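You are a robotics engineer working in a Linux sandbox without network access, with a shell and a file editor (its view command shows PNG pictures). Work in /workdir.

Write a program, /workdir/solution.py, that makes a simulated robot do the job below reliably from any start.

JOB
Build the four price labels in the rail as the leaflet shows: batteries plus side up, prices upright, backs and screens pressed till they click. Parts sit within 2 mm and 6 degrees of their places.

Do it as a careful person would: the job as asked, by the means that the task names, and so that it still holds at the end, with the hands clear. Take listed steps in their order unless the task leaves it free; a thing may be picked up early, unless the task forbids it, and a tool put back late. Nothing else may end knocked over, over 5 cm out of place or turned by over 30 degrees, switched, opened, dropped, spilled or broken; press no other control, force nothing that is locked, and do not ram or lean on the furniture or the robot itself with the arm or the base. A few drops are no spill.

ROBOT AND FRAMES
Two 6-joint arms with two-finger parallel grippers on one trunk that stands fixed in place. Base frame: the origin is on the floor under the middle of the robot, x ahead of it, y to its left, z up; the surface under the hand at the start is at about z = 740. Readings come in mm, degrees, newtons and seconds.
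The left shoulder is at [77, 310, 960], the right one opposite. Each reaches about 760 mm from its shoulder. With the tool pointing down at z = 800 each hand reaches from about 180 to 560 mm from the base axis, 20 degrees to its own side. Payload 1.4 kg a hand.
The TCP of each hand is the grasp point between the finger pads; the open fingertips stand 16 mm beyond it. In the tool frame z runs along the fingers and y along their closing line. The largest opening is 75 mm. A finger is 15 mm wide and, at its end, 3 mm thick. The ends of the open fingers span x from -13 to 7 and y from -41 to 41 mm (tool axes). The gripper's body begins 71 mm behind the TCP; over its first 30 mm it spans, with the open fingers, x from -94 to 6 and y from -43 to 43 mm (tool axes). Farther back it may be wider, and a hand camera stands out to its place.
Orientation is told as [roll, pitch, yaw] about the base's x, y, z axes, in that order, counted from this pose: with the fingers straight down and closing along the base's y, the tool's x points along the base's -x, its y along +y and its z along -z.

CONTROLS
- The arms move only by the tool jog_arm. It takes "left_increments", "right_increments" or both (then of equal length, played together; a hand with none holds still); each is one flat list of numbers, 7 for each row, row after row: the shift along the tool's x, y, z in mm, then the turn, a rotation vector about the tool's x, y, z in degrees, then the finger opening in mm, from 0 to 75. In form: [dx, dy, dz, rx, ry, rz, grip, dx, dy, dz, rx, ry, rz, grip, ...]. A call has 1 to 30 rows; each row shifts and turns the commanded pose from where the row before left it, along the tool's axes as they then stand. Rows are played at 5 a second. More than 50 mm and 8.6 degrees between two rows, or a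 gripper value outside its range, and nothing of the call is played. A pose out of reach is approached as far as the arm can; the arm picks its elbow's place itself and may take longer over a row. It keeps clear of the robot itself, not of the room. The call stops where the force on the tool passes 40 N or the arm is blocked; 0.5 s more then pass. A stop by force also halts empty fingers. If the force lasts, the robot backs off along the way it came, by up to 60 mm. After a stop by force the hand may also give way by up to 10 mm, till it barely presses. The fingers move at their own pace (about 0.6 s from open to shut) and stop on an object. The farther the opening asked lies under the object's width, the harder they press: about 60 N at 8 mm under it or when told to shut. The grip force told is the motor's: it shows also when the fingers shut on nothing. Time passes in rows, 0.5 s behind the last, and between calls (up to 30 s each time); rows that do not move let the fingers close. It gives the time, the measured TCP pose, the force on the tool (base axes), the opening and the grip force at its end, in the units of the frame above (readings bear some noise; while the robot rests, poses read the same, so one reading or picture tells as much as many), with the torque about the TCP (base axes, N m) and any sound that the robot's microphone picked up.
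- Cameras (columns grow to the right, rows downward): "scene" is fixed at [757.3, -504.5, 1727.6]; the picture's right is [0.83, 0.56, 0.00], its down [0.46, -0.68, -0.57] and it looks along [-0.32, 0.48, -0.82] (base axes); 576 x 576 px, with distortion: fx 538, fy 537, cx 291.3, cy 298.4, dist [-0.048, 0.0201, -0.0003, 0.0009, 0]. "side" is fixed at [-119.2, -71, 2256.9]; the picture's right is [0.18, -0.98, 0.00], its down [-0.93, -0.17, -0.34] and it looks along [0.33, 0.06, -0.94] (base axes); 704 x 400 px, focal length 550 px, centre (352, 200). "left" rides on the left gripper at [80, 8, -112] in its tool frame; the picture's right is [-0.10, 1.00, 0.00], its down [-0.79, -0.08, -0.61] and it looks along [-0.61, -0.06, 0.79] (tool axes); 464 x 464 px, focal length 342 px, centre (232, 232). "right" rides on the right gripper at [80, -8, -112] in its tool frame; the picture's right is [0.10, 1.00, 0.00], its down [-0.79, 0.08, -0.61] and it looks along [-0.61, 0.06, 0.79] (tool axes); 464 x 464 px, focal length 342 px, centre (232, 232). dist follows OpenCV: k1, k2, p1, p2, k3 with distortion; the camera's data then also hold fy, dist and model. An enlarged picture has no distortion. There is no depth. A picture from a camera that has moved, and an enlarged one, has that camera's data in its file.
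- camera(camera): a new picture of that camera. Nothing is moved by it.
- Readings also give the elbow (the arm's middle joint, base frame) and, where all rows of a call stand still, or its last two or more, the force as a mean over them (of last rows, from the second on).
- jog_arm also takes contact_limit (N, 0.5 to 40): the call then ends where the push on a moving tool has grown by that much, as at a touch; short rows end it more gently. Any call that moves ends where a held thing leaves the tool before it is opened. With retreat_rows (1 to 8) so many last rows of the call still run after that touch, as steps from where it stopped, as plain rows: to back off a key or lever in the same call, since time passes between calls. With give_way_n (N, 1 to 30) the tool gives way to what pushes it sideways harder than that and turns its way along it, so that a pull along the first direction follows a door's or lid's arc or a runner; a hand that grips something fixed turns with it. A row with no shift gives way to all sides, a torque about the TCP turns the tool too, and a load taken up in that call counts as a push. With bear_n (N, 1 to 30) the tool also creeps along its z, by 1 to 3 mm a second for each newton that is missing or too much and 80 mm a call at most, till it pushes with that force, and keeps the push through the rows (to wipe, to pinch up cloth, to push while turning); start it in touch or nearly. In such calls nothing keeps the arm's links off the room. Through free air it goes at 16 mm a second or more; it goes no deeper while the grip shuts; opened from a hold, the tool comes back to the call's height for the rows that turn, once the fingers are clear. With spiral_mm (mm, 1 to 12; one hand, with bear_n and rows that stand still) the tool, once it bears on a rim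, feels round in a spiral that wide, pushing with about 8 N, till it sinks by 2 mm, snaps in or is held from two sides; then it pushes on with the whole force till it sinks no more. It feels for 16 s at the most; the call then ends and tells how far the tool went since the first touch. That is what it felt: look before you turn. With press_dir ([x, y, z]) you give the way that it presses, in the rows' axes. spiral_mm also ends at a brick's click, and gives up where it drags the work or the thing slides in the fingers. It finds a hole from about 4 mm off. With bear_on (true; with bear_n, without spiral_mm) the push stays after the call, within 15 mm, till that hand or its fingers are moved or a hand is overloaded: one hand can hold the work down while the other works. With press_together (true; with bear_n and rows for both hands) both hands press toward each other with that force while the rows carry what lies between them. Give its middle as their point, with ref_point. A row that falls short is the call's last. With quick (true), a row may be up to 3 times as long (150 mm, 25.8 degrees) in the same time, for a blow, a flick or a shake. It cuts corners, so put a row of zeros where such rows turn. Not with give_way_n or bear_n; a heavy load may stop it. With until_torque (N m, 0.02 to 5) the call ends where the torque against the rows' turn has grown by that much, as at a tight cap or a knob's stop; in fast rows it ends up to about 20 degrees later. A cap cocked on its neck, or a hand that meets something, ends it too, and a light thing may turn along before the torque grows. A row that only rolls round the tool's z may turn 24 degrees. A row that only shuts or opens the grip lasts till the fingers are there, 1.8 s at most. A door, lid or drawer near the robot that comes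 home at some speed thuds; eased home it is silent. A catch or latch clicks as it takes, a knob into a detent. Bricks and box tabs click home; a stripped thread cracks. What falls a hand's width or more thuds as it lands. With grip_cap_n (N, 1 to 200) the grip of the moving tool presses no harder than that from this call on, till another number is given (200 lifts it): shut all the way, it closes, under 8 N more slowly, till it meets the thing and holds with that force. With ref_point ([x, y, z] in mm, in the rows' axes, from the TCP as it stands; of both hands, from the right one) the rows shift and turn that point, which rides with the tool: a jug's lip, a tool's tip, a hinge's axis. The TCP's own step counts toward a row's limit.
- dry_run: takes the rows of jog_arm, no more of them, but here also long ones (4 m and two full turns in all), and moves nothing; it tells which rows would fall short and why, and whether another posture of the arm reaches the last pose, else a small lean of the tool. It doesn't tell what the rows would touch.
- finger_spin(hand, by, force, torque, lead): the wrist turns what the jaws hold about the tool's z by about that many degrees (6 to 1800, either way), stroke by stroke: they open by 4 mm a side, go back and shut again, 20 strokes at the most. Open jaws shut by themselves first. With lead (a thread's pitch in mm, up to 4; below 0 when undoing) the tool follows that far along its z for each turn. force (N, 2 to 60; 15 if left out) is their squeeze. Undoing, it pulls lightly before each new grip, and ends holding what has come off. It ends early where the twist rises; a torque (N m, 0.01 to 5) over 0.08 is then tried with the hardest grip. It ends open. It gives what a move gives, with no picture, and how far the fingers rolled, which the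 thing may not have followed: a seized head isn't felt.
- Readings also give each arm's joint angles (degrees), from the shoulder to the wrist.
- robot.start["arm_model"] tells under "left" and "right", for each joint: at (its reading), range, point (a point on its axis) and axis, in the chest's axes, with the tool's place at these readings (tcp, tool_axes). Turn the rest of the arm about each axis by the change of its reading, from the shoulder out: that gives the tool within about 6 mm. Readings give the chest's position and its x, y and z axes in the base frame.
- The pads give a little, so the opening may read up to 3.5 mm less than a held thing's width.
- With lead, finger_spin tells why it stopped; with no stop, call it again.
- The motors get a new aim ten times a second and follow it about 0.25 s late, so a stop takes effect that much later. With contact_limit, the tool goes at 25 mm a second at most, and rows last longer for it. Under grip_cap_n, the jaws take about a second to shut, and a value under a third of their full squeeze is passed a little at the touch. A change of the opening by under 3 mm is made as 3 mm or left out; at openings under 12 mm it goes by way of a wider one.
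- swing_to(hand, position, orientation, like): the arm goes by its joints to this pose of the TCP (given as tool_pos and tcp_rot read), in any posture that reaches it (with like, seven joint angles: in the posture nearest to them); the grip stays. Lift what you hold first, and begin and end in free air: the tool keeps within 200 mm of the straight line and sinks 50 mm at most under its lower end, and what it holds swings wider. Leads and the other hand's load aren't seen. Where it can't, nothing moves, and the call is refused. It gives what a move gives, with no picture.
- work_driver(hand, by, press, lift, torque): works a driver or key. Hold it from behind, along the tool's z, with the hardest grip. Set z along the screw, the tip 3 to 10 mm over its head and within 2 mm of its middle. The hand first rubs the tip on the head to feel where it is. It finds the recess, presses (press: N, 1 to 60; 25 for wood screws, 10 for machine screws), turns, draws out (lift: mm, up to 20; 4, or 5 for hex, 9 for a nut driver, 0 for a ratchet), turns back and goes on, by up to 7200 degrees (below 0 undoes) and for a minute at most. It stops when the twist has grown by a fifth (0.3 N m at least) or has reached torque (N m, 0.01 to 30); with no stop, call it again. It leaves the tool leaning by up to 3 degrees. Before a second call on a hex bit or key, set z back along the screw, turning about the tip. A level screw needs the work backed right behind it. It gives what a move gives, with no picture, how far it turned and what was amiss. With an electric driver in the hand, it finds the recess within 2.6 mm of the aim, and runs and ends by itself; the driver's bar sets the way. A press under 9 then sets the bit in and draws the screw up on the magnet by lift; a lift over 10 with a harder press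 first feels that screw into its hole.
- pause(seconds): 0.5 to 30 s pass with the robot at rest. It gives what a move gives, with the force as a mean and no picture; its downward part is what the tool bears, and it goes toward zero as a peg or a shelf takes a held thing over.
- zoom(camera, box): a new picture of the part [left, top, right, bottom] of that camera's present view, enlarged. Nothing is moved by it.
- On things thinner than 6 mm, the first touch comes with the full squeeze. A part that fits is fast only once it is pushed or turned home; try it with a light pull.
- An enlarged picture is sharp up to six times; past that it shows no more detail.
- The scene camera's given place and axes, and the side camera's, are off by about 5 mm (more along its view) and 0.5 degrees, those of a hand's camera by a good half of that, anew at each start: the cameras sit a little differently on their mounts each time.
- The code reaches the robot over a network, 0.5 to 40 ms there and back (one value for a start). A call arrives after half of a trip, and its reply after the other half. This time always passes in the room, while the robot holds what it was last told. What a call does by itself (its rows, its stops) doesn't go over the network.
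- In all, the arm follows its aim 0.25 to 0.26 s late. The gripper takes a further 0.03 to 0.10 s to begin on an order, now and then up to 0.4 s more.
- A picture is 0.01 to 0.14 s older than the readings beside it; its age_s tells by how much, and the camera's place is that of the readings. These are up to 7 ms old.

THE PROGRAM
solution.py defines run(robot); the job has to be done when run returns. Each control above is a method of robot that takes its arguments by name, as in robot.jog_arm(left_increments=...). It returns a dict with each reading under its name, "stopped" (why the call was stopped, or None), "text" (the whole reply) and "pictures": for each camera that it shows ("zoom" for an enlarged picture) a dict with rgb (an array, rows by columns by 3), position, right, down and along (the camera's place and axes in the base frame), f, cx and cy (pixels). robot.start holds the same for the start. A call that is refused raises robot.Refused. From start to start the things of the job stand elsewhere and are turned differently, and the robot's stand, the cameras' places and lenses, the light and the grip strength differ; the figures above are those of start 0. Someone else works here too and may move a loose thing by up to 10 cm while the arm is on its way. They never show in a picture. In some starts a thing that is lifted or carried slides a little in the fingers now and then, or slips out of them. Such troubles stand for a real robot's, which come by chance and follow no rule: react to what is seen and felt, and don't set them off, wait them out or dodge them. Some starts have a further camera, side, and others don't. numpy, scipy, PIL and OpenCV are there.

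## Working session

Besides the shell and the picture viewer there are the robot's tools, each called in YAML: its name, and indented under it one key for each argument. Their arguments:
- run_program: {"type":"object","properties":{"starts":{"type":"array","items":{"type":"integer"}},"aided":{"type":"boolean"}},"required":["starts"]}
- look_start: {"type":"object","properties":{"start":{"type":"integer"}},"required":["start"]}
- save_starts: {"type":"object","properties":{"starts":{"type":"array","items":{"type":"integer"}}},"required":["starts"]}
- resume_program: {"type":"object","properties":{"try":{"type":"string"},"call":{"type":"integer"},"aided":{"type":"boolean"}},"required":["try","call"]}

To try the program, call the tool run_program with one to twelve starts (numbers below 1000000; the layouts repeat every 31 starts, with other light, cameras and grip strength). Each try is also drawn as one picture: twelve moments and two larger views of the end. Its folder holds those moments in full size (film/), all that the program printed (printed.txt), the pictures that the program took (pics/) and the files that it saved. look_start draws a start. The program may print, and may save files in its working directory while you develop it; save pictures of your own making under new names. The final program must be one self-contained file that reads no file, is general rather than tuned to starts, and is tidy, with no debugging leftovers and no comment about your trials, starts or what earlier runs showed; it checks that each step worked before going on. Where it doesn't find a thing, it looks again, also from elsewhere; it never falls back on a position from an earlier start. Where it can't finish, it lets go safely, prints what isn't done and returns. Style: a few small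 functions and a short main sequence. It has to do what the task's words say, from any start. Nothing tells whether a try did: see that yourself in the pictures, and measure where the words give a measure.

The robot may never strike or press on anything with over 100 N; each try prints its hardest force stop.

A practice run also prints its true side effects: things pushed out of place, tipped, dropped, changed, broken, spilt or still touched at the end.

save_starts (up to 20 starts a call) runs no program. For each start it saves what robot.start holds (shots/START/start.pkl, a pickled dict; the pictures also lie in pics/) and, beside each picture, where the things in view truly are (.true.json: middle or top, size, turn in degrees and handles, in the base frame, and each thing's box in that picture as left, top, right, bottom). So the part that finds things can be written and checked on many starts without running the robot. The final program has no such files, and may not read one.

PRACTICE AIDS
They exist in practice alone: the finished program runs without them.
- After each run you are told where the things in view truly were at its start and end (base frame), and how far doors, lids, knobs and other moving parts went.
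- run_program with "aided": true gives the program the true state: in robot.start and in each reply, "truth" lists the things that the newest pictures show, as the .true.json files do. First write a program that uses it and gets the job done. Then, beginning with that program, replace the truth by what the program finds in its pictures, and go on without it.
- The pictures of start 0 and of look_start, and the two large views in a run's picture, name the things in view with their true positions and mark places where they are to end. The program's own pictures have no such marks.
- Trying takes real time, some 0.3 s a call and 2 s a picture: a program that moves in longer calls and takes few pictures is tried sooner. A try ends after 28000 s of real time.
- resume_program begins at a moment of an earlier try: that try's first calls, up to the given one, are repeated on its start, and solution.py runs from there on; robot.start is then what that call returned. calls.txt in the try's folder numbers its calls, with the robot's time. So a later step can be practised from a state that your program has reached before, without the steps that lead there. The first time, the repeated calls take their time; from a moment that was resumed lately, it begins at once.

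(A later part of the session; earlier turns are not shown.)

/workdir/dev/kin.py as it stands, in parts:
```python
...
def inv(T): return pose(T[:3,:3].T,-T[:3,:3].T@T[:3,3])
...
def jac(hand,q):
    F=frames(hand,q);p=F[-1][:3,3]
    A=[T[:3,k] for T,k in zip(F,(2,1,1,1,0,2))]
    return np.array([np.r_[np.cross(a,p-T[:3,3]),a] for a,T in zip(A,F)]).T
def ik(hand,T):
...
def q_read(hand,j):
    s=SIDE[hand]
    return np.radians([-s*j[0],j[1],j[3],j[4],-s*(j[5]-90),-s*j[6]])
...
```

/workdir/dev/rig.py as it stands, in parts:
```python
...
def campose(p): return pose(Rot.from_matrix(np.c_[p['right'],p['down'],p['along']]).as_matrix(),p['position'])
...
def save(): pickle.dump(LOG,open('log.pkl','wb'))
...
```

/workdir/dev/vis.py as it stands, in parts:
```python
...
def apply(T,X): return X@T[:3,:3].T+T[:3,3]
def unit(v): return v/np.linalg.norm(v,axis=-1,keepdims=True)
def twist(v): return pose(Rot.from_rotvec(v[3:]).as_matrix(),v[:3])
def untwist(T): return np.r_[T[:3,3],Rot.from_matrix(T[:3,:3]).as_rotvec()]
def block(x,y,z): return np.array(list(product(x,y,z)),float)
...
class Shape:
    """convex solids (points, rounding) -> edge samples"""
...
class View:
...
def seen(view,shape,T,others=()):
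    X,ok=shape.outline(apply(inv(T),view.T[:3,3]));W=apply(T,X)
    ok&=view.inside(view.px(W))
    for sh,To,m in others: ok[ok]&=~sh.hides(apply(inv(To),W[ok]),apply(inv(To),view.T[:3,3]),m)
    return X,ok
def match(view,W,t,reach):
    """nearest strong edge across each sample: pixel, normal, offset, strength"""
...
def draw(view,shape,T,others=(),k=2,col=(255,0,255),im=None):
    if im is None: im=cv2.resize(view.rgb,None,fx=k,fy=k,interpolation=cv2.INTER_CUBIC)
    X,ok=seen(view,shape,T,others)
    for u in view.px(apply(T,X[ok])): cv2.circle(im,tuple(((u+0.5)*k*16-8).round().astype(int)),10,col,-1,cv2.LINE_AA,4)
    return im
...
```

run_program:
  starts: [2]

```text
start 2: the program ran to its end; ended at 84 s after 107 calls; force stops 0; side effects: none; picture: runs/011_start2/film.png
truly, at the start (base frame, mm): label rail middle [421.0, 92.0, 751.0], turned -90.0 degrees; coin battery middle [501.0, 118.0, 759.0], turned -84.0 degrees; coin battery middle [507.0, 58.0, 759.0], turned -84.0 degrees; coin battery middle [514.0, -2.0, 759.0], turned -84.0 degrees; coin battery middle [521.0, -61.0, 759.0], turned -84.0 degrees; green label back middle [313.0, 577.0, 751.0], turned 114.0 degrees; green label screen middle [500.0, -184.0, 746.0], turned 24.0 degrees; white label back middle [508.0, 277.0, 751.0], turned -76.0 degrees; white label screen middle [307.0, -87.0, 746.0], turned 108.0 degrees; red label back middle [281.0, 224.0, 751.0], turned -127.0 degrees; red label screen middle [364.0, -340.0, 746.0], turned 56.0 degrees; yellow label back middle [440.0, 441.0, 751.0], turned 16.0 degrees; yellow label screen middle [326.0, -223.0, 746.0], turned 130.0 degrees; battery board middle [511.0, 28.0, 748.0], turned -84.0 degrees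; leaflet middle [698.0, 90.0, 873.0], turned -81.0 degrees
truly, at the end (base frame, mm): label rail middle [421.0, 92.0, 751.0], turned -90.0 degrees; coin battery middle [501.0, 118.0, 759.0], turned -84.0 degrees; coin battery middle [507.0, 58.0, 759.0], turned -84.0 degrees; coin battery middle [514.0, -2.0, 759.0], turned -84.0 degrees; coin battery middle [521.0, -61.0, 759.0], turned -84.0 degrees; green label back middle [313.0, 577.0, 751.0], turned 114.0 degrees; green label screen middle [500.0, -184.0, 746.0], turned 24.0 degrees; white label back middle [508.0, 277.0, 751.0], turned -76.0 degrees; white label screen middle [307.0, -87.0, 746.0], turned 108.0 degrees; red label back middle [281.0, 224.0, 751.0], turned -127.0 degrees; red label screen middle [364.0, -340.0, 746.0], turned 56.0 degrees; yellow label back middle [440.0, 441.0, 751.0], turned 16.0 degrees; yellow label screen middle [326.0, -223.0, 746.0], turned 130.0 degrees; end cap middle [393.0, -607.0, 754.0], turned 0.0 degrees; battery board middle [511.0, 28.0, 748.0], turned -84.0 degrees
 0.69 -0.69]
61.9 [ 0.06 -0.04  0.27 -0.09  0.02 -0.03] [ 0.09 -1.26  0.4  -0.33  0.79 -0.53]
62.6 [ 0.05 -0.13  0.42 -0.23  0.08 -0.05] [ 0.19 -0.97  0.1  -0.04  0.85 -0.39]
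63.4 [ 0.1  -0.06  0.33 -0.09  0.24  0.01] [ 0.21 -0.83  0.04 -0.03  0.81 -0.34]
64.1 [ 0.13  0.01  0.22 -0.01  0.46 -0.06] [ 0.26 -0.7  -0.    0.04  0.71 -0.15]
64.8 [ 0.14 -0.06  0.33 -0.14  0.52 -0.05] [ 0.33 -0.43 -0.26  0.32  0.77 -0.04]
65.5 [0.23 0.01 0.25 0.04 0.9  0.05] [ 0.32 -0.31 -0.33  0.29  0.51 -0.02]
66.2 [0.23 0.03 0.21 0.05 0.9  0.05] [ 0.4  -0.12 -0.44  0.43  0.63  0.1 ]
66.9 [0.33 0.04 0.23 0.17 0.92 0.06] [ 0.38  0.07 -0.61  0.46  0.73  0.22]
67.7 [0.29 0.04 0.09 0.52 0.88 0.02] [ 0.5   0.27 -0.62  0.26  0.89  0.37]
68.4 [ 0.51  0.05 -0.18  0.72  1.3   0.15] [ 0.36  0.46 -0.5   0.21  0.59  0.37]
69.1 [ 0.62  0.03 -0.18  0.72  1.44  0.16] [ 0.33  0.67 -0.65  0.36  0.57  0.48]
69.8 [ 0.59  0.03 -0.19  0.68  1.36  0.23] [ 0.44  0.88 -0.78  0.55  0.77  0.53]
70.5 [ 0.69  0.03 -0.35  0.96  1.52  0.22] [ 0.43  1.08 -0.77  0.42  0.73  0.65]
71.2 [ 0.69  0.02 -0.36  0.98  1.52  0.22] [ 0.35  0.89 -0.62  0.25  0.61  0.53]
71.9 [ 0.71  0.04 -0.41  1.    1.52  0.14] [ 0.25  0.66 -0.42  0.08  0.49  0.49]
72.6 [ 0.71  0.02 -0.38  1.    1.52  0.15] [ 0.17  0.49 -0.29 -0.07  0.37  0.37]
73.4 [ 0.7   0.01 -0.4   0.88  1.5   0.14] [ 0.09  0.3  -0.13 -0.1   0.27  0.26]
74.1 [ 0.65  0.08 -0.52  1.01  1.44  0.19] [ 0.06  0.02  0.15 -0.38  0.21  0.08]
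74.8 [ 0.65  0.02 -0.45  0.92  1.5   0.18] [-0.02 -0.12  0.22 -0.44  0.03 -0.03]
75.5 [ 0.58  0.   -0.43  0.87  1.42  0.11] [-0.03 -0.29  0.36 -0.54 -0.01 -0.08]
76.2 [ 0.46 -0.01 -0.39  0.83  1.42  0.09] [ 0.01 -0.48  0.46 -0.65 -0.13 -0.18]
76.9 [ 0.48 -0.03 -0.25  0.5   1.46  0.11] [-0.09 -0.66  0.48 -0.47 -0.29 -0.31]
77.6 [ 0.44 -0.04 -0.27  0.46  1.38  0.16] [-0.12 -0.86  0.64 -0.58 -0.33 -0.48]
78.3 [ 0.45 -0.05 -0.11  0.31  1.38  0.07] [-0.22 -1.04  0.63 -0.59 -0.45 -0.52]
79.3 [ 0.39 -0.01 -0.18  0.34  1.38  0.12] [-0.24 -1.29  0.86 -0.77 -0.57 -0.68]
80.0 [ 0.37 -0.06  0.13 -0.02  1.08 -0.11] [-0.3  -1.43  0.69 -0.56 -0.39 -0.58]
80.7 [ 0.37 -0.09  0.15 -0.01  1.08 -0.11] [-0.38 -1.6   0.82 -0.71 -0.51 -0.7 ]
81.4 [ 0.35 -0.09  0.15 -0.01  1.09 -0.23] [-0.44 -1.8   0.97 -0.86 -0.64 -0.7 ]
82.3 [ 0.25 -0.66  0.79 -0.65  1.01 -0.54] [-0.42 -1.44  0.48 -0.37 -0.67 -0.51]
83.0 [ 0.1  -0.62  0.72 -0.57  0.73 -0.49] [-0.35 -1.67  0.7  -0.6  -0.51 -0.68]
83.8 [ 0.12 -1.01  1.09 -0.91  0.74 -0.67] [-0.45 -1.48  0.48 -0.41 -0.65 -0.61]
```

```bash
cd /workdir; head -80 runs/011_start2/printed.txt | cut -c1-190
```

```text
0 [ 421.7 -484.4  777.7] [-0.9 -0.8 -1. ] c 767.0 F [-3.1   0.4   2.6  -0.01  0.05 -0.04] e [ 0.33  1.43  0.19 -0.53 -0.51 -0.67]
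1 [ 422.2 -484.7  774.8] [-0.9 -0.9 -1. ] c 764.0 F [-1.1  -0.5   2.6  -0.01  0.07 -0.04] e [ 0.35  1.42  0.25 -0.49 -0.47 -0.65]
2 [ 423.  -484.9  772.6] [-1.  -0.9 -1. ] c 761.0 F [-0.4   0.    2.9  -0.01  0.03 -0.07] e [ 0.3   1.4   0.5  -0.68 -0.56 -0.7 ]
3 [ 423.  -484.9  769.1] [-0.9 -0.9 -1. ] c 758.0 F [-1.4  -0.2   2.6  -0.02  0.07 -0.1 ] e [ 0.33  1.33  0.51 -0.65 -0.47 -0.67]
4 [ 424.2 -485.4  766.5] [-1.1 -1.2 -1. ] c 755.0 F [-0.2  -0.3   3.8   0.01  0.05 -0.04] e [ 0.3   1.45  0.43 -0.34 -0.54 -0.7 ]
5 [ 423.5 -485.1  763.6] [-1.  -1.1 -1. ] c 752.0 F [-0.6  -0.3   2.9   0.    0.05 -0.08] e [ 0.33  1.52  0.32 -0.43 -0.48 -0.68]
6 [ 423.6 -485.2  760.5] [-1.  -1.1 -1. ] c 749.0 F [ 0.1  -0.8   2.7   0.03  0.08 -0.05] e [ 0.33  1.5   0.33 -0.42 -0.48 -0.67]
7 [ 423.8 -485.4  757.1] [-1.  -1.1 -1. ] c 746.0 F [-0.4  -0.4   2.3   0.01  0.08 -0.08] e [ 0.34  1.41  0.38 -0.39 -0.48 -0.66]
8 [ 424.3 -485.4  756.2] [-1.1 -1.3 -0.9] c 743.0 F [ 0.   -0.2   4.3   0.05  0.1  -0.07] e [ 0.31  1.8   0.23 -0.39 -0.49 -0.6 ]
9 [ 424.3 -485.4  756. ] [-1.1 -1.3 -0.9] c 740.0 F [-0.1  -0.5   5.8   0.14  0.09 -0.07] e [ 0.31  2.15  0.28 -0.8  -0.49 -0.6 ]
10 [ 424.3 -485.5  755.8] [-1.1 -1.3 -0.9] c 737.0 F [-2.5   0.2   6.8   0.09  0.03 -0.06] e [ 0.32  2.5   0.34 -1.21 -0.49 -0.59]
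11 [ 424.3 -485.6  755.5] [-1.1 -1.3 -0.9] c 734.0 F [-2.9   0.8   7.9   0.12  0.11 -0.07] e [ 0.33  2.84  0.39 -1.6  -0.49 -0.58]
12 [ 424.3 -485.6  755.3] [-1.1 -1.3 -0.9] c 731.0 F [-3.    0.4   8.5   0.08  0.04 -0.06] e [ 0.33  3.21  0.42 -2.   -0.49 -0.58]
13 [ 424.3 -485.7  755.1] [-1.2 -1.2 -0.9] c 728.0 F [-3.1   1.4  10.4   0.06  0.08 -0.07] e [ 0.29  3.52  0.54 -2.48 -0.62 -0.61]
14 [ 424.3 -485.5  755. ] [-1.2 -1.2 -0.9] c 725.0 F [-4.6   1.2  12.6   0.07  0.06 -0.09] e [ 0.27  3.92  0.52 -2.86 -0.63 -0.64]
15 [ 424.2 -485.5  754.9] [-1.2 -1.2 -0.9] c 722.0 F [-4.7   2.6  13.1   0.08  0.06 -0.05] e [ 0.27  4.33  0.49 -3.24 -0.63 -0.63]
16 [ 424.3 -485.5  754.6] [-1.2 -1.1 -0.9] c 719.0 F [-6.2   2.4  14.8   0.05 -0.02 -0.05] e [ 0.25  4.6   0.67 -3.78 -0.67 -0.65]
17 [ 424.3 -485.6  754.5] [-1.2 -1.1 -0.9] c 716.0 F [-5.8   1.5  15.5   0.08  0.03 -0.01] e [ 0.26  4.99  0.67 -4.17 -0.67 -0.64]
18 [ 424.3 -485.6  754.3] [-1.1 -0.9 -0.9] c 713.0 F [-6.8   1.8  17.4   0.08  0.02 -0.09] e [ 0.27  5.17  1.01 -4.92 -0.65 -0.63]
19 [ 424.4 -485.6  754.1] [-1.1 -0.8 -0.8] c 710.0 F [-7.4   2.1  19.6   0.12  0.05 -0.03] e [ 0.24  5.47  1.15 -5.45 -0.69 -0.56]
20 [ 424.4 -485.6  753.9] [-1.1 -0.7 -0.8] c 707.0 F [-5.9   2.6  20.5   0.09  0.04 -0.08] e [ 0.23  5.78  1.27 -5.97 -0.73 -0.57]
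21 [ 424.4 -485.7  753.8] [-1.1 -0.6 -0.8] c 704.0 F [-6.2   2.7  21.    0.08  0.02 -0.09] e [ 0.22  6.1   1.39 -6.5  -0.77 -0.58]
22 [ 424.4 -486.   753.3] [-1.1 -0.5 -0.8] c 701.0 F [-5.3   3.5  22.5   0.09  0.04 -0.07] e [ 0.24  6.36  1.52 -6.99 -0.81 -0.56]
23 [ 424.5 -486.1  753.1] [-1.1 -0.3 -0.8] c 698.0 F [-5.8   2.2  22.9   0.13  0.07 -0.05] e [ 0.22  6.57  1.81 -7.67 -0.89 -0.58]
24 [ 424.5 -486.1  752.9] [-1.1 -0.2 -0.8] c 695.0 F [-6.1   2.5  24.2   0.13 -0.01 -0.05] e [ 0.2   6.9   1.89 -8.17 -0.93 -0.59]
25 [ 424.4 -486.4  752.8] [-1.  -0.1 -0.8] c 692.0 F [-6.4   2.3  26.    0.11 -0.17 -0.04] e [ 0.26  7.2   2.05 -8.76 -0.88 -0.53]
26 [ 424.4 -486.4  752.6] [-1.   0.  -0.8] c 689.0 F [-6.8   3.   27.6   0.09 -0.26 -0.01] e [ 0.25  7.54  2.11 -9.25 -0.92 -0.55]
27 [ 424.5 -486.5  752.4] [-1.   0.1 -0.8] c 686.0 F [-6.7   3.3  28.4   0.11 -0.28 -0.04] e [ 0.24  7.85  2.22 -9.76 -0.96 -0.56]
28 [ 424.5 -486.1  752.1] [-1.   0.2 -0.7] c 683.0 F [-6.8   3.6  29.2   0.13 -0.26 -0.02] e [  0.17   8.21   2.18 -10.18  -1.    -0.53]
29 [ 424.6 -486.   751.9] [-1.1  0.5 -0.6] c 680.0 F [-6.1   3.4  31.    0.08 -0.29  0.  ] e [  0.07   8.41   2.47 -10.9   -1.21  -0.53]
lat [ 424.8 -485.6  752. ] [-1.4  0.6 -0.5] F [-1.4   1.1  29.    0.19 -0.06  0.02] e [  0.36   8.16   3.04 -11.19  -1.52  -0.13]
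lat [ 424.4 -484.9  751.8] [-2.1  1.  -0.4] F [ 0.1  -1.6  30.8   0.21 -0.1   0.02] e [  0.47   7.88   3.5  -11.48  -2.32   0.09]
lat [ 424.5 -484.3  751.8] [-3.   1.  -0.3] F [-0.3  -1.7  30.6   0.19 -0.07 -0.02] e [  0.56   7.93   3.44 -11.12  -3.15   0.29]
lat [ 424.  -488.6  752.2] [-1.9  1.7 -0.5] F [-4.7   6.2  30.5   0.03 -0.21 -0.08] e [ -1.46   8.45   1.98 -11.23  -2.42  -1.95]
0 [ 424.9 -483.8  777. ] [  1.   -0.9 -99.2] c 767.0 F [ 0.5   0.4   1.3  -0.01  0.05  0.07] e [-0.12  1.01  0.98 -0.71 -0.44  0.69]
1 [ 425.  -483.6  774.3] [  1.   -0.9 -99.2] c 764.0 F [ 0.2  -0.1   2.8   0.    0.06  0.06] e [-0.16  1.06  0.96 -0.75 -0.44  0.66]
2 [ 425.  -483.9  771.6] [  1.   -0.9 -99.2] c 761.0 F [ 0.9  -0.4   2.   -0.05  0.11  0.05] e [-0.12  1.09  1.   -0.82 -0.44  0.69]
3 [ 424.  -483.1  768.3] [  0.8  -0.8 -99.2] c 758.0 F [-0.5   0.9   2.3  -0.04  0.09  0.08] e [-0.13  1.13  0.84 -0.91 -0.42  0.67]
4 [ 424.4 -483.7  765.8] [  0.9  -0.8 -99.3] c 755.0 F [ 0.7   0.3   3.1  -0.03  0.11  0.06] e [-0.08  1.17  0.9  -0.92 -0.38  0.63]
5 [ 424.5 -483.3  762.5] [  0.9  -0.8 -99.3] c 752.0 F [ 0.6  -0.2   2.1  -0.03  0.08  0.05] e [-0.13  1.17  0.81 -0.84 -0.39  0.58]
6 [ 424.4 -483.7  759.2] [  0.9  -0.8 -99.3] c 749.0 F [-0.3   0.3   2.9  -0.04  0.05  0.08] e [-0.08  1.13  0.82 -0.8  -0.38  0.63]
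7 [ 424.3 -483.7  756.4] [  0.9  -0.8 -99.3] c 746.0 F [ 0.4   0.5   1.9  -0.03  0.1   0.04] e [-0.07  1.18  0.77 -0.81 -0.38  0.64]
8 [ 424.5 -483.6  756.1] [  0.9  -0.8 -99.3] c 743.0 F [ 1.1  -0.5   6.   -0.03  0.11  0.06] e [-0.09  1.53  0.86 -1.25 -0.39  0.62]
9 [ 424.4 -483.8  755.9] [  0.9  -0.8 -99.3] c 740.0 F [-1.    0.2   5.4  -0.07  0.12  0.04] e [-0.06  1.9   0.92 -1.68 -0.38  0.65]
10 [ 424.5 -483.7  755.7] [  0.9  -0.8 -99.3] c 737.0 F [-1.6   0.2   8.2  -0.05  0.12  0.06] e [-0.08  2.28  0.97 -2.11 -0.38  0.63]
11 [ 424.5 -483.8  755.5] [  0.9  -0.8 -99.3] c 734.0 F [-1.9   1.6   9.   -0.03  0.12  0.02] e [-0.07  2.65  1.03 -2.54 -0.38  0.64]
12 [ 424.5 -483.8  755.3] [  0.9  -0.7 -99.3] c 731.0 F [-3.6   1.1  10.4  -0.03  0.13  0.02] e [-0.03  3.01  1.11 -3.02 -0.29  0.67]
13 [ 424.5 -483.5  755. ] [  1.   -0.6 -99.4] c 728.0 F [-3.5   1.2  11.8  -0.04  0.16  0.03] e [-0.01  3.46  0.97 -3.27 -0.16  0.59]
14 [ 424.6 -483.1  754.8] [  1.   -0.4 -99.4] c 725.0 F [-3.4   1.9  12.8  -0.07  0.16  0.03] e [ 0.01  3.8   1.04 -3.77  0.02  0.61]
15 [ 424.9 -482.9  754.6] [  1.1  -0.3 -99.4] c 722.0 F [-5.2   1.9  14.6  -0.11  0.16  0.03] e [ 0.01  4.21  1.02 -4.1   0.15  0.61]
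16 [ 424.8 -482.9  754.5] [  1.1  -0.1 -99.5] c 719.0 F [-5.2   2.5  15.3  -0.09  0.17 -0.01] e [ 0.1   4.58  1.07 -4.6   0.34  0.59]
17 [ 424.8 -482.9  754.3] [  1.2   0.1 -99.5] c 716.0 F [-5.9   1.9  17.5  -0.11  0.15  0.03] e [ 0.18  4.98  1.04 -4.95  0.56  0.68]
18 [ 424.7 -483.1  754. ] [  1.2   0.2 -99.6] c 713.0 F [-7.2   2.2  18.4  -0.11  0.16  0.01] e [ 0.25  5.35  1.05 -5.37  0.65  0.65]
19 [ 424.7 -483.2  753.9] [  1.2   0.3 -99.6] c 710.0 F [-8.1   2.6  19.9  -0.18  0.08  0.  ] e [ 0.3   5.73  1.1  -5.84  0.75  0.69]
20 [ 424.7 -483.3  753.7] [  1.2   0.5 -99.7] c 707.0 F [-7.5   3.1  21.1  -0.19  0.06 -0.03] e [ 0.39  6.07  1.17 -6.33  0.93  0.68]
21 [ 424.7 -483.4  753.5] [  1.2   0.7 -99.7] c 704.0 F [-8.1   1.5  23.6  -0.22  0.09 -0.05] e [ 0.47  6.41  1.25 -6.84  1.12  0.76]
22 [ 424.7 -483.6  753.4] [  1.    1.  -99.8] c 701.0 F [-8.6   2.6  23.3  -0.22  0.08 -0.09] e [ 0.58  6.59  1.66 -7.72  1.31  0.76]
23 [ 424.7 -483.6  753.2] [  1.    1.1 -99.8] c 698.0 F [-8.    2.2  24.9  -0.23  0.07 -0.03] e [ 0.61  6.98  1.65 -8.14  1.4   0.8 ]
24 [ 424.7 -483.7  753. ] [  1.    1.3 -99.8] c 695.0 F [-8.9   1.7  27.4  -0.25  0.1  -0.08] e [ 0.7   7.32  1.72 -8.63  1.59  0.88]
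25 [ 424.6 -484.1  752.9] [  0.9   1.5 -99.8] c 692.0 F [-9.4   1.2  29.1  -0.3   0.07 -0.08] e [ 0.81  7.6   1.95 -9.31  1.73  0.99]
26 [ 424.6 -484.1  752.7] [  0.8   1.7 -99.8] c 689.0 F [-8.6   1.8  30.3  -0.28  0.11 -0.09] e [ 0.86  7.89  2.11 -9.94  1.88  1.05]
lat [ 424.7 -483.8  752.7] [  0.8   1.7 -99.8] F [-7.9  -0.4  30.   -0.15  0.1  -0.06] e [  1.29   7.57   2.82 -10.33   1.88   1.47]
lat [ 424.9 -483.1  752.7] [  0.9   1.7 -99.8] F [-4.6  -3.2  30.4  -0.11  0.21  0.02] e [  1.68   7.36   3.33 -10.53   1.92   1.86]
lat [ 424.9 -482.7  752.6] [  1.2   1.6 -99.7] F [-5.3  -5.2  30.9  -0.05  0.21  0.06] e [  2.12   7.3    3.52 -10.35   1.94   2.39]
lat [ 424.4 -485.2  752.8] [  0.4   3.5 -99.8] F [-8.5   2.3  28.6  -0.23  0.09 -0.11] e [  0.2    7.8    1.58 -10.45   3.36   0.42]
61.1 [0. 0. 0. 0. 0. 0.] [ 0.07 -1.49  0.82 -0.57  0.69 -0.69]
61.9 [ 0.06 -0.04  0.27 -0.09  0.02 -0.03] [ 0.09 -1.26  0.4  -0.33  0.79 -0.53]
62.6 [ 0.05 -0.13  0.42 -0.23  0.08 -0.05] [ 0.19 -0.97  0.1  -0.04  0.85 -0.39]
63.4 [ 0.1  -0.06  0.33 -0.09  0.24  0.01] [ 0.21 -0.83  0.04 -0.03  0.81 -0.34]
64.1 [ 0.13  0.01  0.22 -0.01  0.46 -0.06] [ 0.26 -0.7  -0.    0.04  0.71 -0.15]
64.8 [ 0.14 -0.06  0.33 -0.14  0.52 -0.05] [ 0.33 -0.43 -0.26  0.32  0.77 -0.04]
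65.5 [0.23 0.01 0.25 0.04 0.9  0.05] [ 0.32 -0.31 -0.33  0.29  0.51 -0.02]
66.2 [0.23 0.03 0.21 0.05 0.9  0.05] [ 0.4  -0.12 -0.44  0.43  0.63  0.1 ]
66.9 [0.33 0.04 0.23 0.17 0.92 0.06] [ 0.38  0.07 -0.61  0.46  0.73  0.22]
67.7 [0.29 0.04 0.09 0.52 0.88 0.02] [ 0.5   0.27 -0.62  0.26  0.89  0.37]
68.4 [ 0.51  0.05 -0.18  0.72  1.3   0.15] [ 0.36  0.46 -0.5   0.21  0.59  0.37]
69.1 [ 0.62  0.03 -0.18  0.72  1.44  0.16] [ 0.33  0.67 -0.65  0.36  0.57  0.48]
69.8 [ 0.59  0.03 -0.19  0.68  1.36  0.23] [ 0.44  0.88 -0.78  0.55  0.77  0.53]
70.5 [ 0.69  0.03 -0.35  0.96  1.52  0.22] [ 0.43  1.08 -0.77  0.42  0.73  0.65]
71.2 [ 0.69  0.02 -0.36  0.98  1.52  0.22] [ 0.35  0.89 -0.62  0.25  0.61  0.53]
```

```bash
cd /workdir; cat > tmp/an3.py <<'E'
import sys,glob,pickle;sys.path.insert(0,'/workdir/dev')
from rig import *
L=pickle.load(open('runs/011_start2/log.pkl','rb'));h='right'
E=[];Tq=[];D=[]
for e in L:
    if e['tag']!='press': continue
    q=ik(h,e['T']);qc=ik(h,e['cmd']);r=e['r'];w=np.r_[np.array(r[h+'_contact_force'])/1000,r[h+'_wrist_torque']]
    D.append(np.degrees(q-q_read(h,r[h+'_joint angles'])))
    if w[2]>0.006: E.append(qc-q);Tq.append(jac(h,q).T@w)
E=np.array(E);Tq=np.array(Tq)
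print(np.mean(D,0),np.std(D,0))
for j in range(6):
    A=np.c_[E[:,j],np.ones(len(E))];c=np.linalg.lstsq(A,Tq[:,j],rcond=None)[0];res=Tq[:,j]-A@c
    print(j,'%6.1f %5.2f(%.2f)'%(c[0],c[1],res.std()),np.degrees([E[:,j].min(),E[:,j].max()]))
E
python tmp/an3.py; cat > tmp/m9.py <<'E'
import pickle,sys,numpy as np
from PIL import Image
def get(s,i): return pickle.load(open(f'runs/009_start{s}/log.pkl','rb'))[i]
ims=[get(s,i)['pic']['rgb'] for s,i in ((0,4),(0,6),(0,8),(2,13),(2,15),(2,17))]
Image.fromarray(np.vstack([np.hstack(ims[:3]),np.hstack(ims[3:])])).save('tmp/m.png')
for s in (0,7,2,10,13,20):
  for i in (4,13):
    e=get(s,i);import sys;sys.path.insert(0,'dev');from rig import *
    M=inv(e['T'])@campose(e['pic']);print(s,e['hand'],M[:3,3],Rot.from_matrix(M[:3,:3]).as_euler('xyz',degrees=True),e['pic']['f'],e['gap'])
E
python tmp/m9.py
```

```text
[-0.01 -0.    0.    0.01 -0.    0.  ] [0.04 0.04 0.06 0.06 0.04 0.04]
0  -67.5 -0.06(0.24) [-1.46  2.12]
1  -88.6  2.11(0.78) [2.28 8.45]
2  -94.5  0.81(0.36) [0.34 3.52]
3   -5.8  1.24(0.56) [-11.48  -1.21]
4  -14.5  0.01(0.20) [-3.15  3.36]
5  -11.9 -0.03(0.10) [-1.95  2.39]
0 left [  80.02    6.27 -110.41] [-37.73   0.05  95.54] 722.3 40.0
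0 right [  80.25   -6.54 -111.03] [-37.79   0.05  84.39] 722.3 40.0
7 left [  80.75    6.77 -110.5 ] [-37.64  -0.07  95.61] 722.3 39.9
7 right [  79.81   -6.09 -110.64] [-37.7    0.03  84.46] 722.3 39.9
2 left [  79.      7.15 -110.73] [-37.71   0.01  95.62] 722.3 40.0
2 right [  81.32   -7.63 -110.98] [-37.67  -0.    84.38] 722.3 40.0
10 left [  80.91    8.24 -110.47] [-37.76  -0.02  95.53] 722.3 40.0
10 right [  78.84   -8.   -110.91] [-37.72   0.01  84.31] 722.3 40.0
13 left [  82.58    7.56 -109.53] [-37.74   0.04  95.54] 722.3 40.1
13 right [  79.2    -7.39 -111.09] [-37.68   0.06  84.39] 722.3 40.1
20 left [  80.32    8.87 -110.56] [-37.77  -0.09  95.62] 722.3 40.0
20 right [  79.62   -8.82 -110.75] [-37.74  -0.06  84.46] 722.3 40.0
```

View /workdir/tmp/m.png

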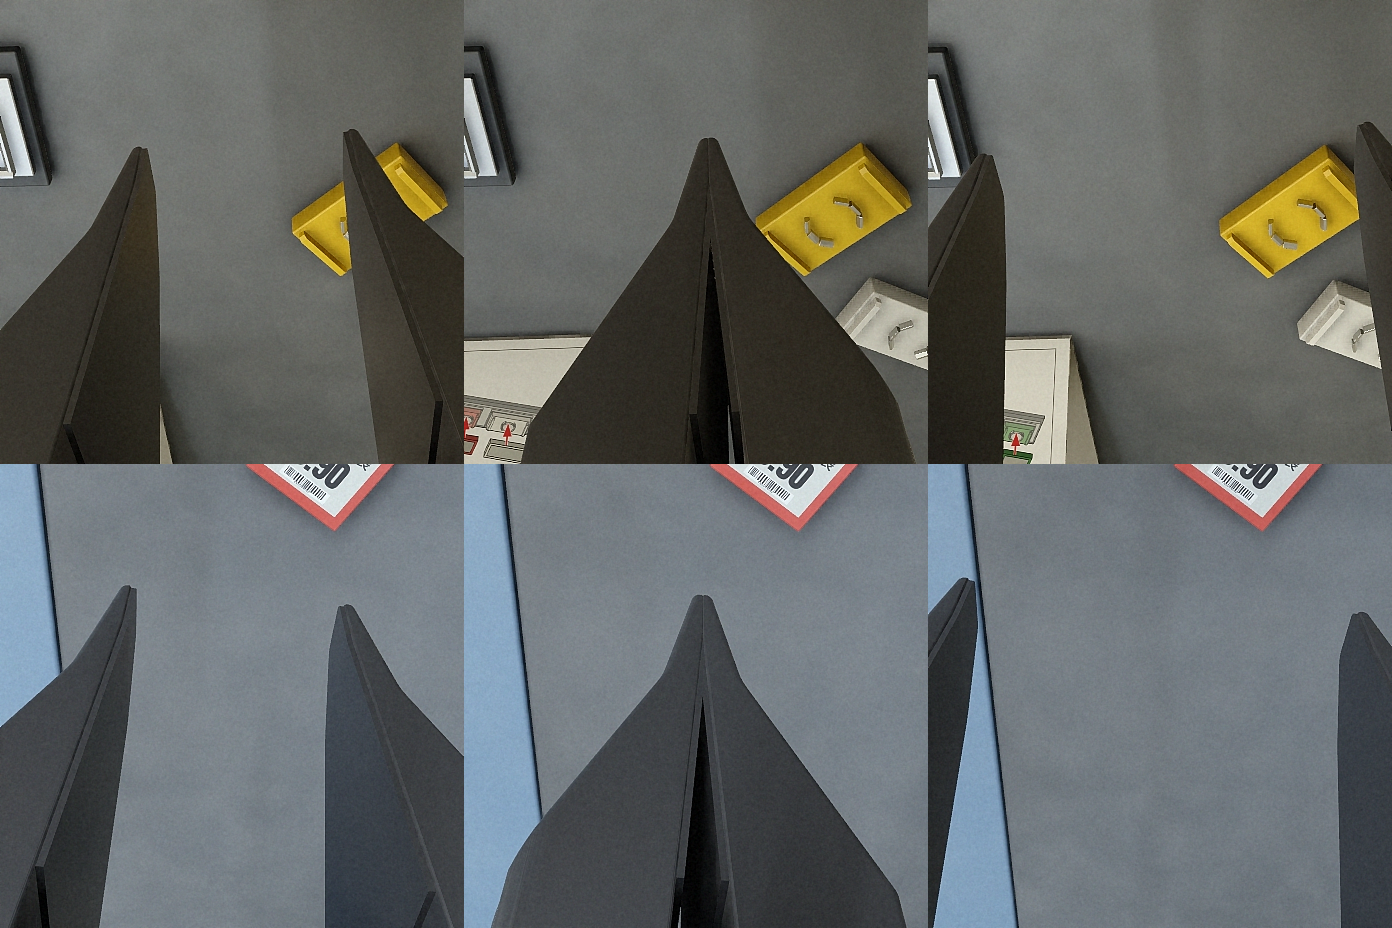

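```bash
cd /workdir; cat > tmp/fit4.py <<'E'
import sys;sys.path.insert(0,'/workdir/dev')
from ba import *
import pickle
from PIL import Image
np.set_printoptions(precision=2,suppress=True,linewidth=200)
def fingers(g,gap):
    S=[]
    for s in (1,-1):
        lv=[block((g['x0'],7),(0,g['t0']),[16]),block((g['x1'],7),(g['i1'],g['t1']),[g['z1']]),block((g['x2'],7),(g['i2'],g['t2']),[-25])]
        for a,b in ((0,1),(1,2)):
            f=np.r_[lv[a],lv[b]];f[:,1]=s*(f[:,1]+gap/2);S.append((f,g['r'] if a==0 else 0))
    return S
g=dict(x0=-6,t0=2.5,x1=-20,i1=0.1,t1=6,z1=-3,x2=-38,i2=0.5,t2=18,r=0.8)
data=[]
for s in (0,7,2,10,13,20):
    L=pickle.load(open(f'runs/009_start{s}/log.pkl','rb'))
    for ids in ((4,6,8),(13,15,17)):
        data.append(dict(name=(s,L[ids[0]]['hand']),T=np.eye(4),views=[(View(L[i]['pic'],inv(L[i]['T'])@View(L[i]['pic']).T),L[i]['gap']) for i in ids]))
class Sh(Shape):
    def outline(s,eye):
        X,ok=Shape.outline(s,eye);v=unit(eye-s.P)
        return X,ok&((v*s.n1).sum(1)*(v*s.n2).sum(1)<0)&(np.abs(s.t[:,2])+(X[:,2]>10)>0.1)
free=list(g)
for it,r in enumerate([4,3,3,2,2,1.5,1,1,.8,.6,.5,.4,.4,.3,.3]):
    n=len(free)+6*len(data);rows=[];offs=[];ws=[]
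    for i,d in enumerate(data):
        T=d['T']
        for v,gap in d['views']:
            sh=Sh(fingers(g,gap),0.7);X,ok=seen(v,sh,T);eye=apply(inv(T),v.T[:3,3]);W=apply(T,X[ok]);px=r*5
            u,nn,off,w=match(v,W,sh.t[ok]@T[:3,:3].T,px)
            J=np.zeros((len(u),n))
            for j,k in enumerate(free):
                a=Sh(fingers({**g,k:g[k]+1e-3},gap),0.7,sh.counts);a.hides=lambda X,*p,**k: np.zeros(len(X),bool)
                if a.P.shape==sh.P.shape and it>2: J[:,j]=np.clip(((v.px(apply(T,a.outline(eye)[0][ok]))-u)*nn).sum(1)/1e-3,-30,30)
            for j,e in enumerate(np.eye(6)*1e-4): J[:,len(free)+6*i+j]=((v.px(apply(T@twist(e),X[ok]))-u)*nn).sum(1)/1e-4
            rows.append(J);offs.append(off);ws.append(w)
    J=np.vstack(rows);off=np.concatenate(offs);w=np.concatenate(ws);dx=np.zeros(n)
    P=np.diag(np.r_[np.full(len(free),2.),np.tile([.1,.1,.1,1e5,1e5,1e5],len(data))]);x=np.r_[np.zeros(len(free)),np.concatenate([untwist(d['T']) for d in data])]
    for _ in range(4):
        k=w/(1+((off-J@dx)/(0.6*px))**2)**2/4
        dx=np.linalg.solve(J.T*k@J+P,J.T@(k*off)-P@x)
    for j,k in enumerate(free): g[k]+=dx[j]
    for i,d in enumerate(data): d['T']=d['T']@twist(dx[len(free)+6*i:][:6])
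    print(r,'%.3f'%(w*np.exp(-0.5*((off-J@dx)/0.8)**2)).mean(),{k:round(float(g[k]),2) for k in free})
for d in data:
    M=inv(d['T'])@d['views'][0][0].T
    print(d['name'],untwist(d['T'])*[1,1,1,57,57,57],'given',d['views'][0][0].T[:3,3],'true',M[:3,3],[v[1] for v in d['views']])
ims=[draw(v,Sh(fingers(g,gap),0.7),d['T'],k=1) for d in (data[0],data[5]) for v,gap in d['views']]
Image.fromarray(np.vstack([np.hstack(ims[:3])[100:350],np.hstack(ims[3:])[100:350]])).save('tmp/m.png')
E
python tmp/fit4.py
```

```text
4 0.179 {'x0': -6.0, 't0': 2.5, 'x1': -20.0, 'i1': 0.1, 't1': 6.0, 'z1': -3.0, 'x2': -38.0, 'i2': 0.5, 't2': 18.0, 'r': 0.8}
3 0.197 {'x0': -6.0, 't0': 2.5, 'x1': -20.0, 'i1': 0.1, 't1': 6.0, 'z1': -3.0, 'x2': -38.0, 'i2': 0.5, 't2': 18.0, 'r': 0.8}
3 0.216 {'x0': -6.0, 't0': 2.5, 'x1': -20.0, 'i1': 0.1, 't1': 6.0, 'z1': -3.0, 'x2': -38.0, 'i2': 0.5, 't2': 18.0, 'r': 0.8}
2 0.421 {'x0': -6.28, 't0': 1.47, 'x1': -25.78, 'i1': 0.15, 't1': 5.58, 'z1': -7.21, 'x2': -39.45, 'i2': 0.73, 't2': 11.55, 'r': -1.34}
2 0.437 {'x0': -5.94, 't0': 1.36, 'x1': -25.91, 'i1': 0.41, 't1': 5.55, 'z1': -6.43, 'x2': -39.7, 'i2': 0.68, 't2': 12.58, 'r': -1.84}
1.5 0.440 {'x0': -5.92, 't0': 1.41, 'x1': -26.14, 'i1': 0.45, 't1': 5.57, 'z1': -6.43, 'x2': -39.7, 'i2': 0.63, 't2': 12.74, 'r': -1.87}
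1 0.457 {'x0': -5.77, 't0': 1.45, 'x1': -26.19, 'i1': 0.48, 't1': 5.65, 'z1': -6.59, 'x2': -39.61, 'i2': 0.64, 't2': 12.73, 'r': -1.89}
1 0.459 {'x0': -5.65, 't0': 1.45, 'x1': -26.31, 'i1': 0.49, 't1': 5.68, 'z1': -6.79, 'x2': -39.54, 'i2': 0.63, 't2': 12.73, 'r': -1.93}
0.8 0.479 {'x0': -5.38, 't0': 1.5, 'x1': -26.56, 'i1': 0.52, 't1': 5.85, 'z1': -7.37, 'x2': -39.36, 'i2': 0.64, 't2': 12.73, 'r': -1.96}
0.6 0.505 {'x0': -4.89, 't0': 1.57, 'x1': -27.1, 'i1': 0.56, 't1': 6.09, 'z1': -8.37, 'x2': -39.1, 'i2': 0.65, 't2': 12.82, 'r': -2.09}
0.5 0.510 {'x0': -4.63, 't0': 1.6, 'x1': -27.31, 'i1': 0.61, 't1': 6.16, 'z1': -8.71, 'x2': -38.9, 'i2': 0.62, 't2': 12.89, 'r': -2.17}
0.4 0.511 {'x0': -4.39, 't0': 1.6, 'x1': -27.39, 'i1': 0.63, 't1': 6.17, 'z1': -8.74, 'x2': -38.8, 'i2': 0.61, 't2': 12.92, 'r': -2.23}
0.4 0.510 {'x0': -4.28, 't0': 1.6, 'x1': -27.45, 'i1': 0.64, 't1': 6.16, 'z1': -8.73, 'x2': -38.72, 'i2': 0.6, 't2': 12.94, 'r': -2.25}
0.3 0.510 {'x0': -4.09, 't0': 1.6, 'x1': -27.57, 'i1': 0.65, 't1': 6.13, 'z1': -8.64, 'x2': -38.69, 'i2': 0.61, 't2': 12.95, 'r': -2.29}
0.3 0.509 {'x0': -3.99, 't0': 1.59, 'x1': -27.64, 'i1': 0.65, 't1': 6.11, 'z1': -8.57, 'x2': -38.65, 'i2': 0.62, 't2': 12.95, 'r': -2.32}
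(0, 'left') [-0.79  1.17 -0.24  0.03  0.03 -0.23] given [  80.02    6.27 -110.41] true [  80.85    5.37 -110.12] [40.0, 0.0, 74.8]
(0, 'right') [-0.79 -0.18 -0.66 -0.13  0.03  0.1 ] given [  80.25   -6.54 -111.03] true [  81.1    -6.25 -110.33] [40.0, 0.0, 75.0]
(7, 'left') [ 6.54 -3.36 -8.33  0.07  0.   -0.01] given [  80.75    6.77 -110.5 ] true [  74.21   10.   -102.18] [39.9, 0.0, 74.9]
(7, 'right') [ 2.92  2.04 -5.45 -0.05 -0.04  0.06] given [  79.81   -6.09 -110.64] true [  76.8    -8.14 -105.26] [39.9, 0.0, 74.5]
(2, 'left') [-2.93 -4.02 -1.23  0.11  0.01 -0.07] given [  79.      7.15 -110.73] true [  81.95   11.06 -109.5 ] [40.0, 0.0, 75.1]
(2, 'right') [ 4.38 -0.26 -4.16 -0.14 -0.03  0.03] given [  81.32   -7.63 -110.98] true [  76.88   -7.15 -106.87] [40.0, 0.0, 74.8]
(10, 'left') [ 1.58  4.23 -5.57 -0.15  0.05  0.03] given [  80.91    8.24 -110.47] true [  79.42    4.25 -104.83] [40.0, 0.0, 75.0]
(10, 'right') [-4.67  1.82 -4.82 -0.16 -0.09 -0.03] given [  78.84   -8.   -110.91] true [  83.36   -9.48 -106.24] [40.0, 0.0, 74.4]
(13, 'left') [ 5.01 -1.41  1.04 -0.16 -0.04 -0.14] given [  82.58    7.56 -109.53] true [  77.46    9.47 -110.6 ] [40.1, 0.0, 74.6]
(13, 'right') [ 0.73 -0.44 -2.38 -0.01 -0.06  0.18] given [  79.2    -7.39 -111.09] true [  78.34   -7.17 -108.79] [40.1, 0.0, 74.9]
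(20, 'left') [ 1.37  1.85 -3.75  0.21 -0.06 -0.15] given [  80.32    8.87 -110.56] true [  78.81    6.83 -106.92] [40.0, 0.0, 75.0]
(20, 'right') [-2.44  1.14  1.6  -0.24  0.    0.1 ] given [  79.62   -8.82 -110.75] true [  82.05   -9.63 -112.39] [40.0, 0.0, 75.0]
```

View /workdir/tmp/m.png

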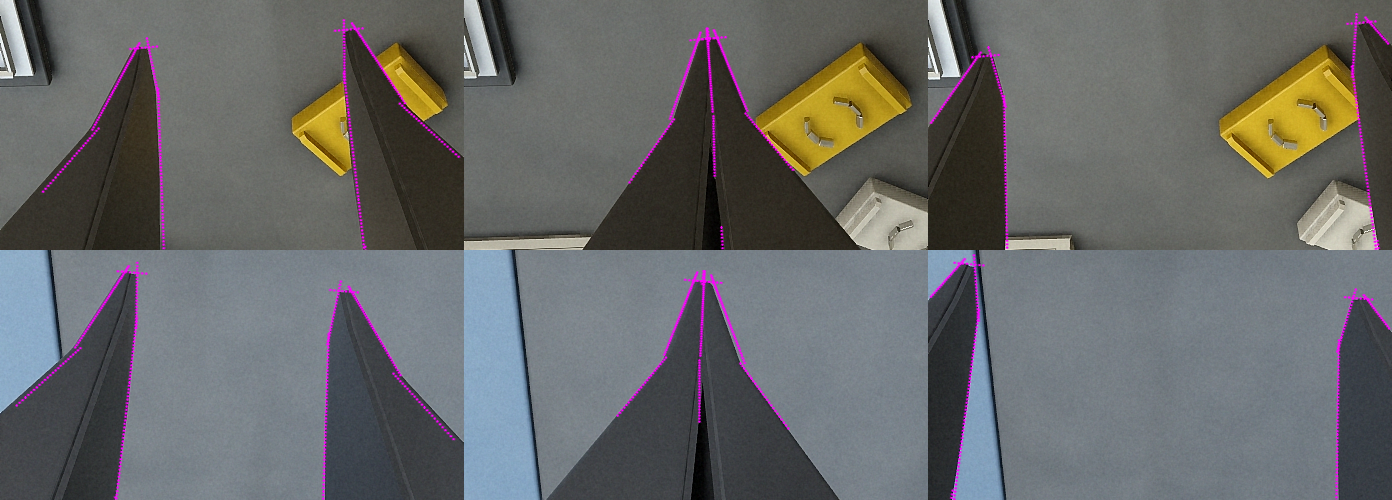

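```bash
cd /workdir; cat > tmp/m9.py <<'E'
import pickle,sys,numpy as np,cv2
from PIL import Image
def get(s,i): return pickle.load(open(f'runs/009_start{s}/log.pkl','rb'))[i]
def big(a,k): return cv2.resize((255*(a/255.)**0.6).astype(np.uint8),None,fx=k,fy=k,interpolation=cv2.INTER_CUBIC)
a=get(2,13)['pic']['rgb'];b=get(2,15)['pic']['rgb']
L=pickle.load(open('runs/008_start0/log.pkl','rb'))
ims=[big(a[110:226,70:160],4),big(a[125:241,310:400],4),big(b[120:236,195:285],4),L[7]['pic']['rgb']]
Image.fromarray(np.hstack(ims)).save('tmp/m.png')
E
python tmp/m9.py
```

```text
(no output)
```

View /workdir/tmp/m.png

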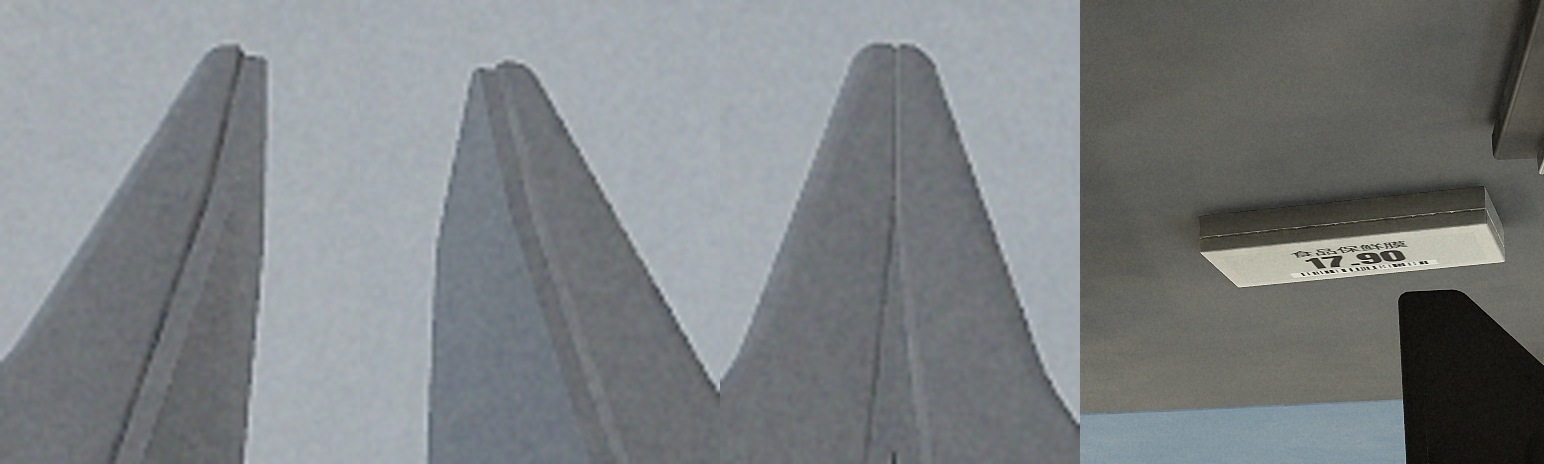

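```bash
cd /workdir; python - <<'E'
s=open('tmp/fit4.py').read()
a=s.index('def fingers');b=s.index('data=[]')
s=s[:a]+'''def fingers(g,gap):
    S=[]
    for s in (1,-1):
        f=np.r_[block((g['x0'],6.4),(g['i0'],g['t0']),[15.6]),block((g['x1'],6.4),(g['i0'],g['t1']),[-2])];f[:,1]=s*(f[:,1]+gap/2);S.append((f,0))
    return S
g=dict(x0=-5,t0=3,x1=-20,i0=0.0,t1=6)
'''+s[b:]
s=s.replace("((4,6,8),(13,15,17))","((4,8),(13,17))").replace("(np.abs(s.t[:,2])+(X[:,2]>10)>0.1)","(X[:,2]>-1.5)").replace("0.7","0.4")
s=s.replace("ims[:3]","ims[:2]").replace("ims[3:]","ims[2:]").replace("k=1)","k=1.6)").replace("[100:350]","[170:400]")
open('tmp/fit4.py','w').write(s)
E
python tmp/fit4.py | tail -15
```

```text
0.4 0.822 {'x0': -4.73, 't0': 2.78, 'x1': -20.17, 'i0': 0.03, 't1': 5.91}
0.3 0.820 {'x0': -4.72, 't0': 2.77, 'x1': -20.19, 'i0': 0.02, 't1': 5.9}
0.3 0.820 {'x0': -4.73, 't0': 2.77, 'x1': -20.2, 'i0': 0.02, 't1': 5.9}
(0, 'left') [-0.6   0.8   2.68 -0.   -0.    0.  ] given [  80.02    6.27 -110.41] true [  80.62    5.48 -113.09] [40.0, 74.8]
(0, 'right') [-0.68 -0.09  2.08  0.14  0.04  0.07] given [  80.25   -6.54 -111.03] true [  81.     -6.82 -113.03] [40.0, 75.0]
(7, 'left') [-0.8  -4.8  -7.59  0.02 -0.02  0.15] given [  80.75    6.77 -110.5 ] true [  81.54   11.33 -102.94] [39.9, 74.9]
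(7, 'right') [ 3.09  2.04 -2.58  0.03 -0.01 -0.05] given [  79.81   -6.09 -110.64] true [  76.7    -8.12 -108.08] [39.9, 74.5]
(2, 'left') [-2.79 -4.04  1.69  0.08 -0.02  0.04] given [  79.      7.15 -110.73] true [  81.76   10.99 -112.46] [40.0, 75.1]
(2, 'right') [ 4.57 -0.21 -1.29 -0.01  0.01 -0.03] given [  81.32   -7.63 -110.98] true [  76.78   -7.35 -109.67] [40.0, 74.8]
(10, 'left') [ 1.62  4.32 -2.47 -0.15 -0.    0.25] given [  80.91    8.24 -110.47] true [  79.3     3.86 -107.99] [40.0, 75.0]
(10, 'right') [-4.63  1.91 -2.04 -0.03 -0.   -0.  ] given [  78.84   -8.   -110.91] true [  83.47   -9.85 -108.88] [40.0, 74.4]
(13, 'left') [ 5.09 -1.37  3.81 -0.17 -0.01  0.03] given [  82.58    7.56 -109.53] true [  77.46    9.24 -113.33] [40.1, 74.6]
(13, 'right') [ 0.85 -0.43  0.44  0.04  0.01  0.08] given [  79.2    -7.39 -111.09] true [  78.37   -7.15 -111.51] [40.1, 74.9]
(20, 'left') [ 1.2   1.73 -0.62 -0.07  0.02 -0.26] given [  80.32    8.87 -110.56] true [  79.12    7.64 -109.91] [40.0, 75.0]
(20, 'right') [-2.31  1.22  4.41 -0.12  0.    0.08] given [  79.62   -8.82 -110.75] true [  81.93   -9.93 -115.18] [40.0, 75.0]
```

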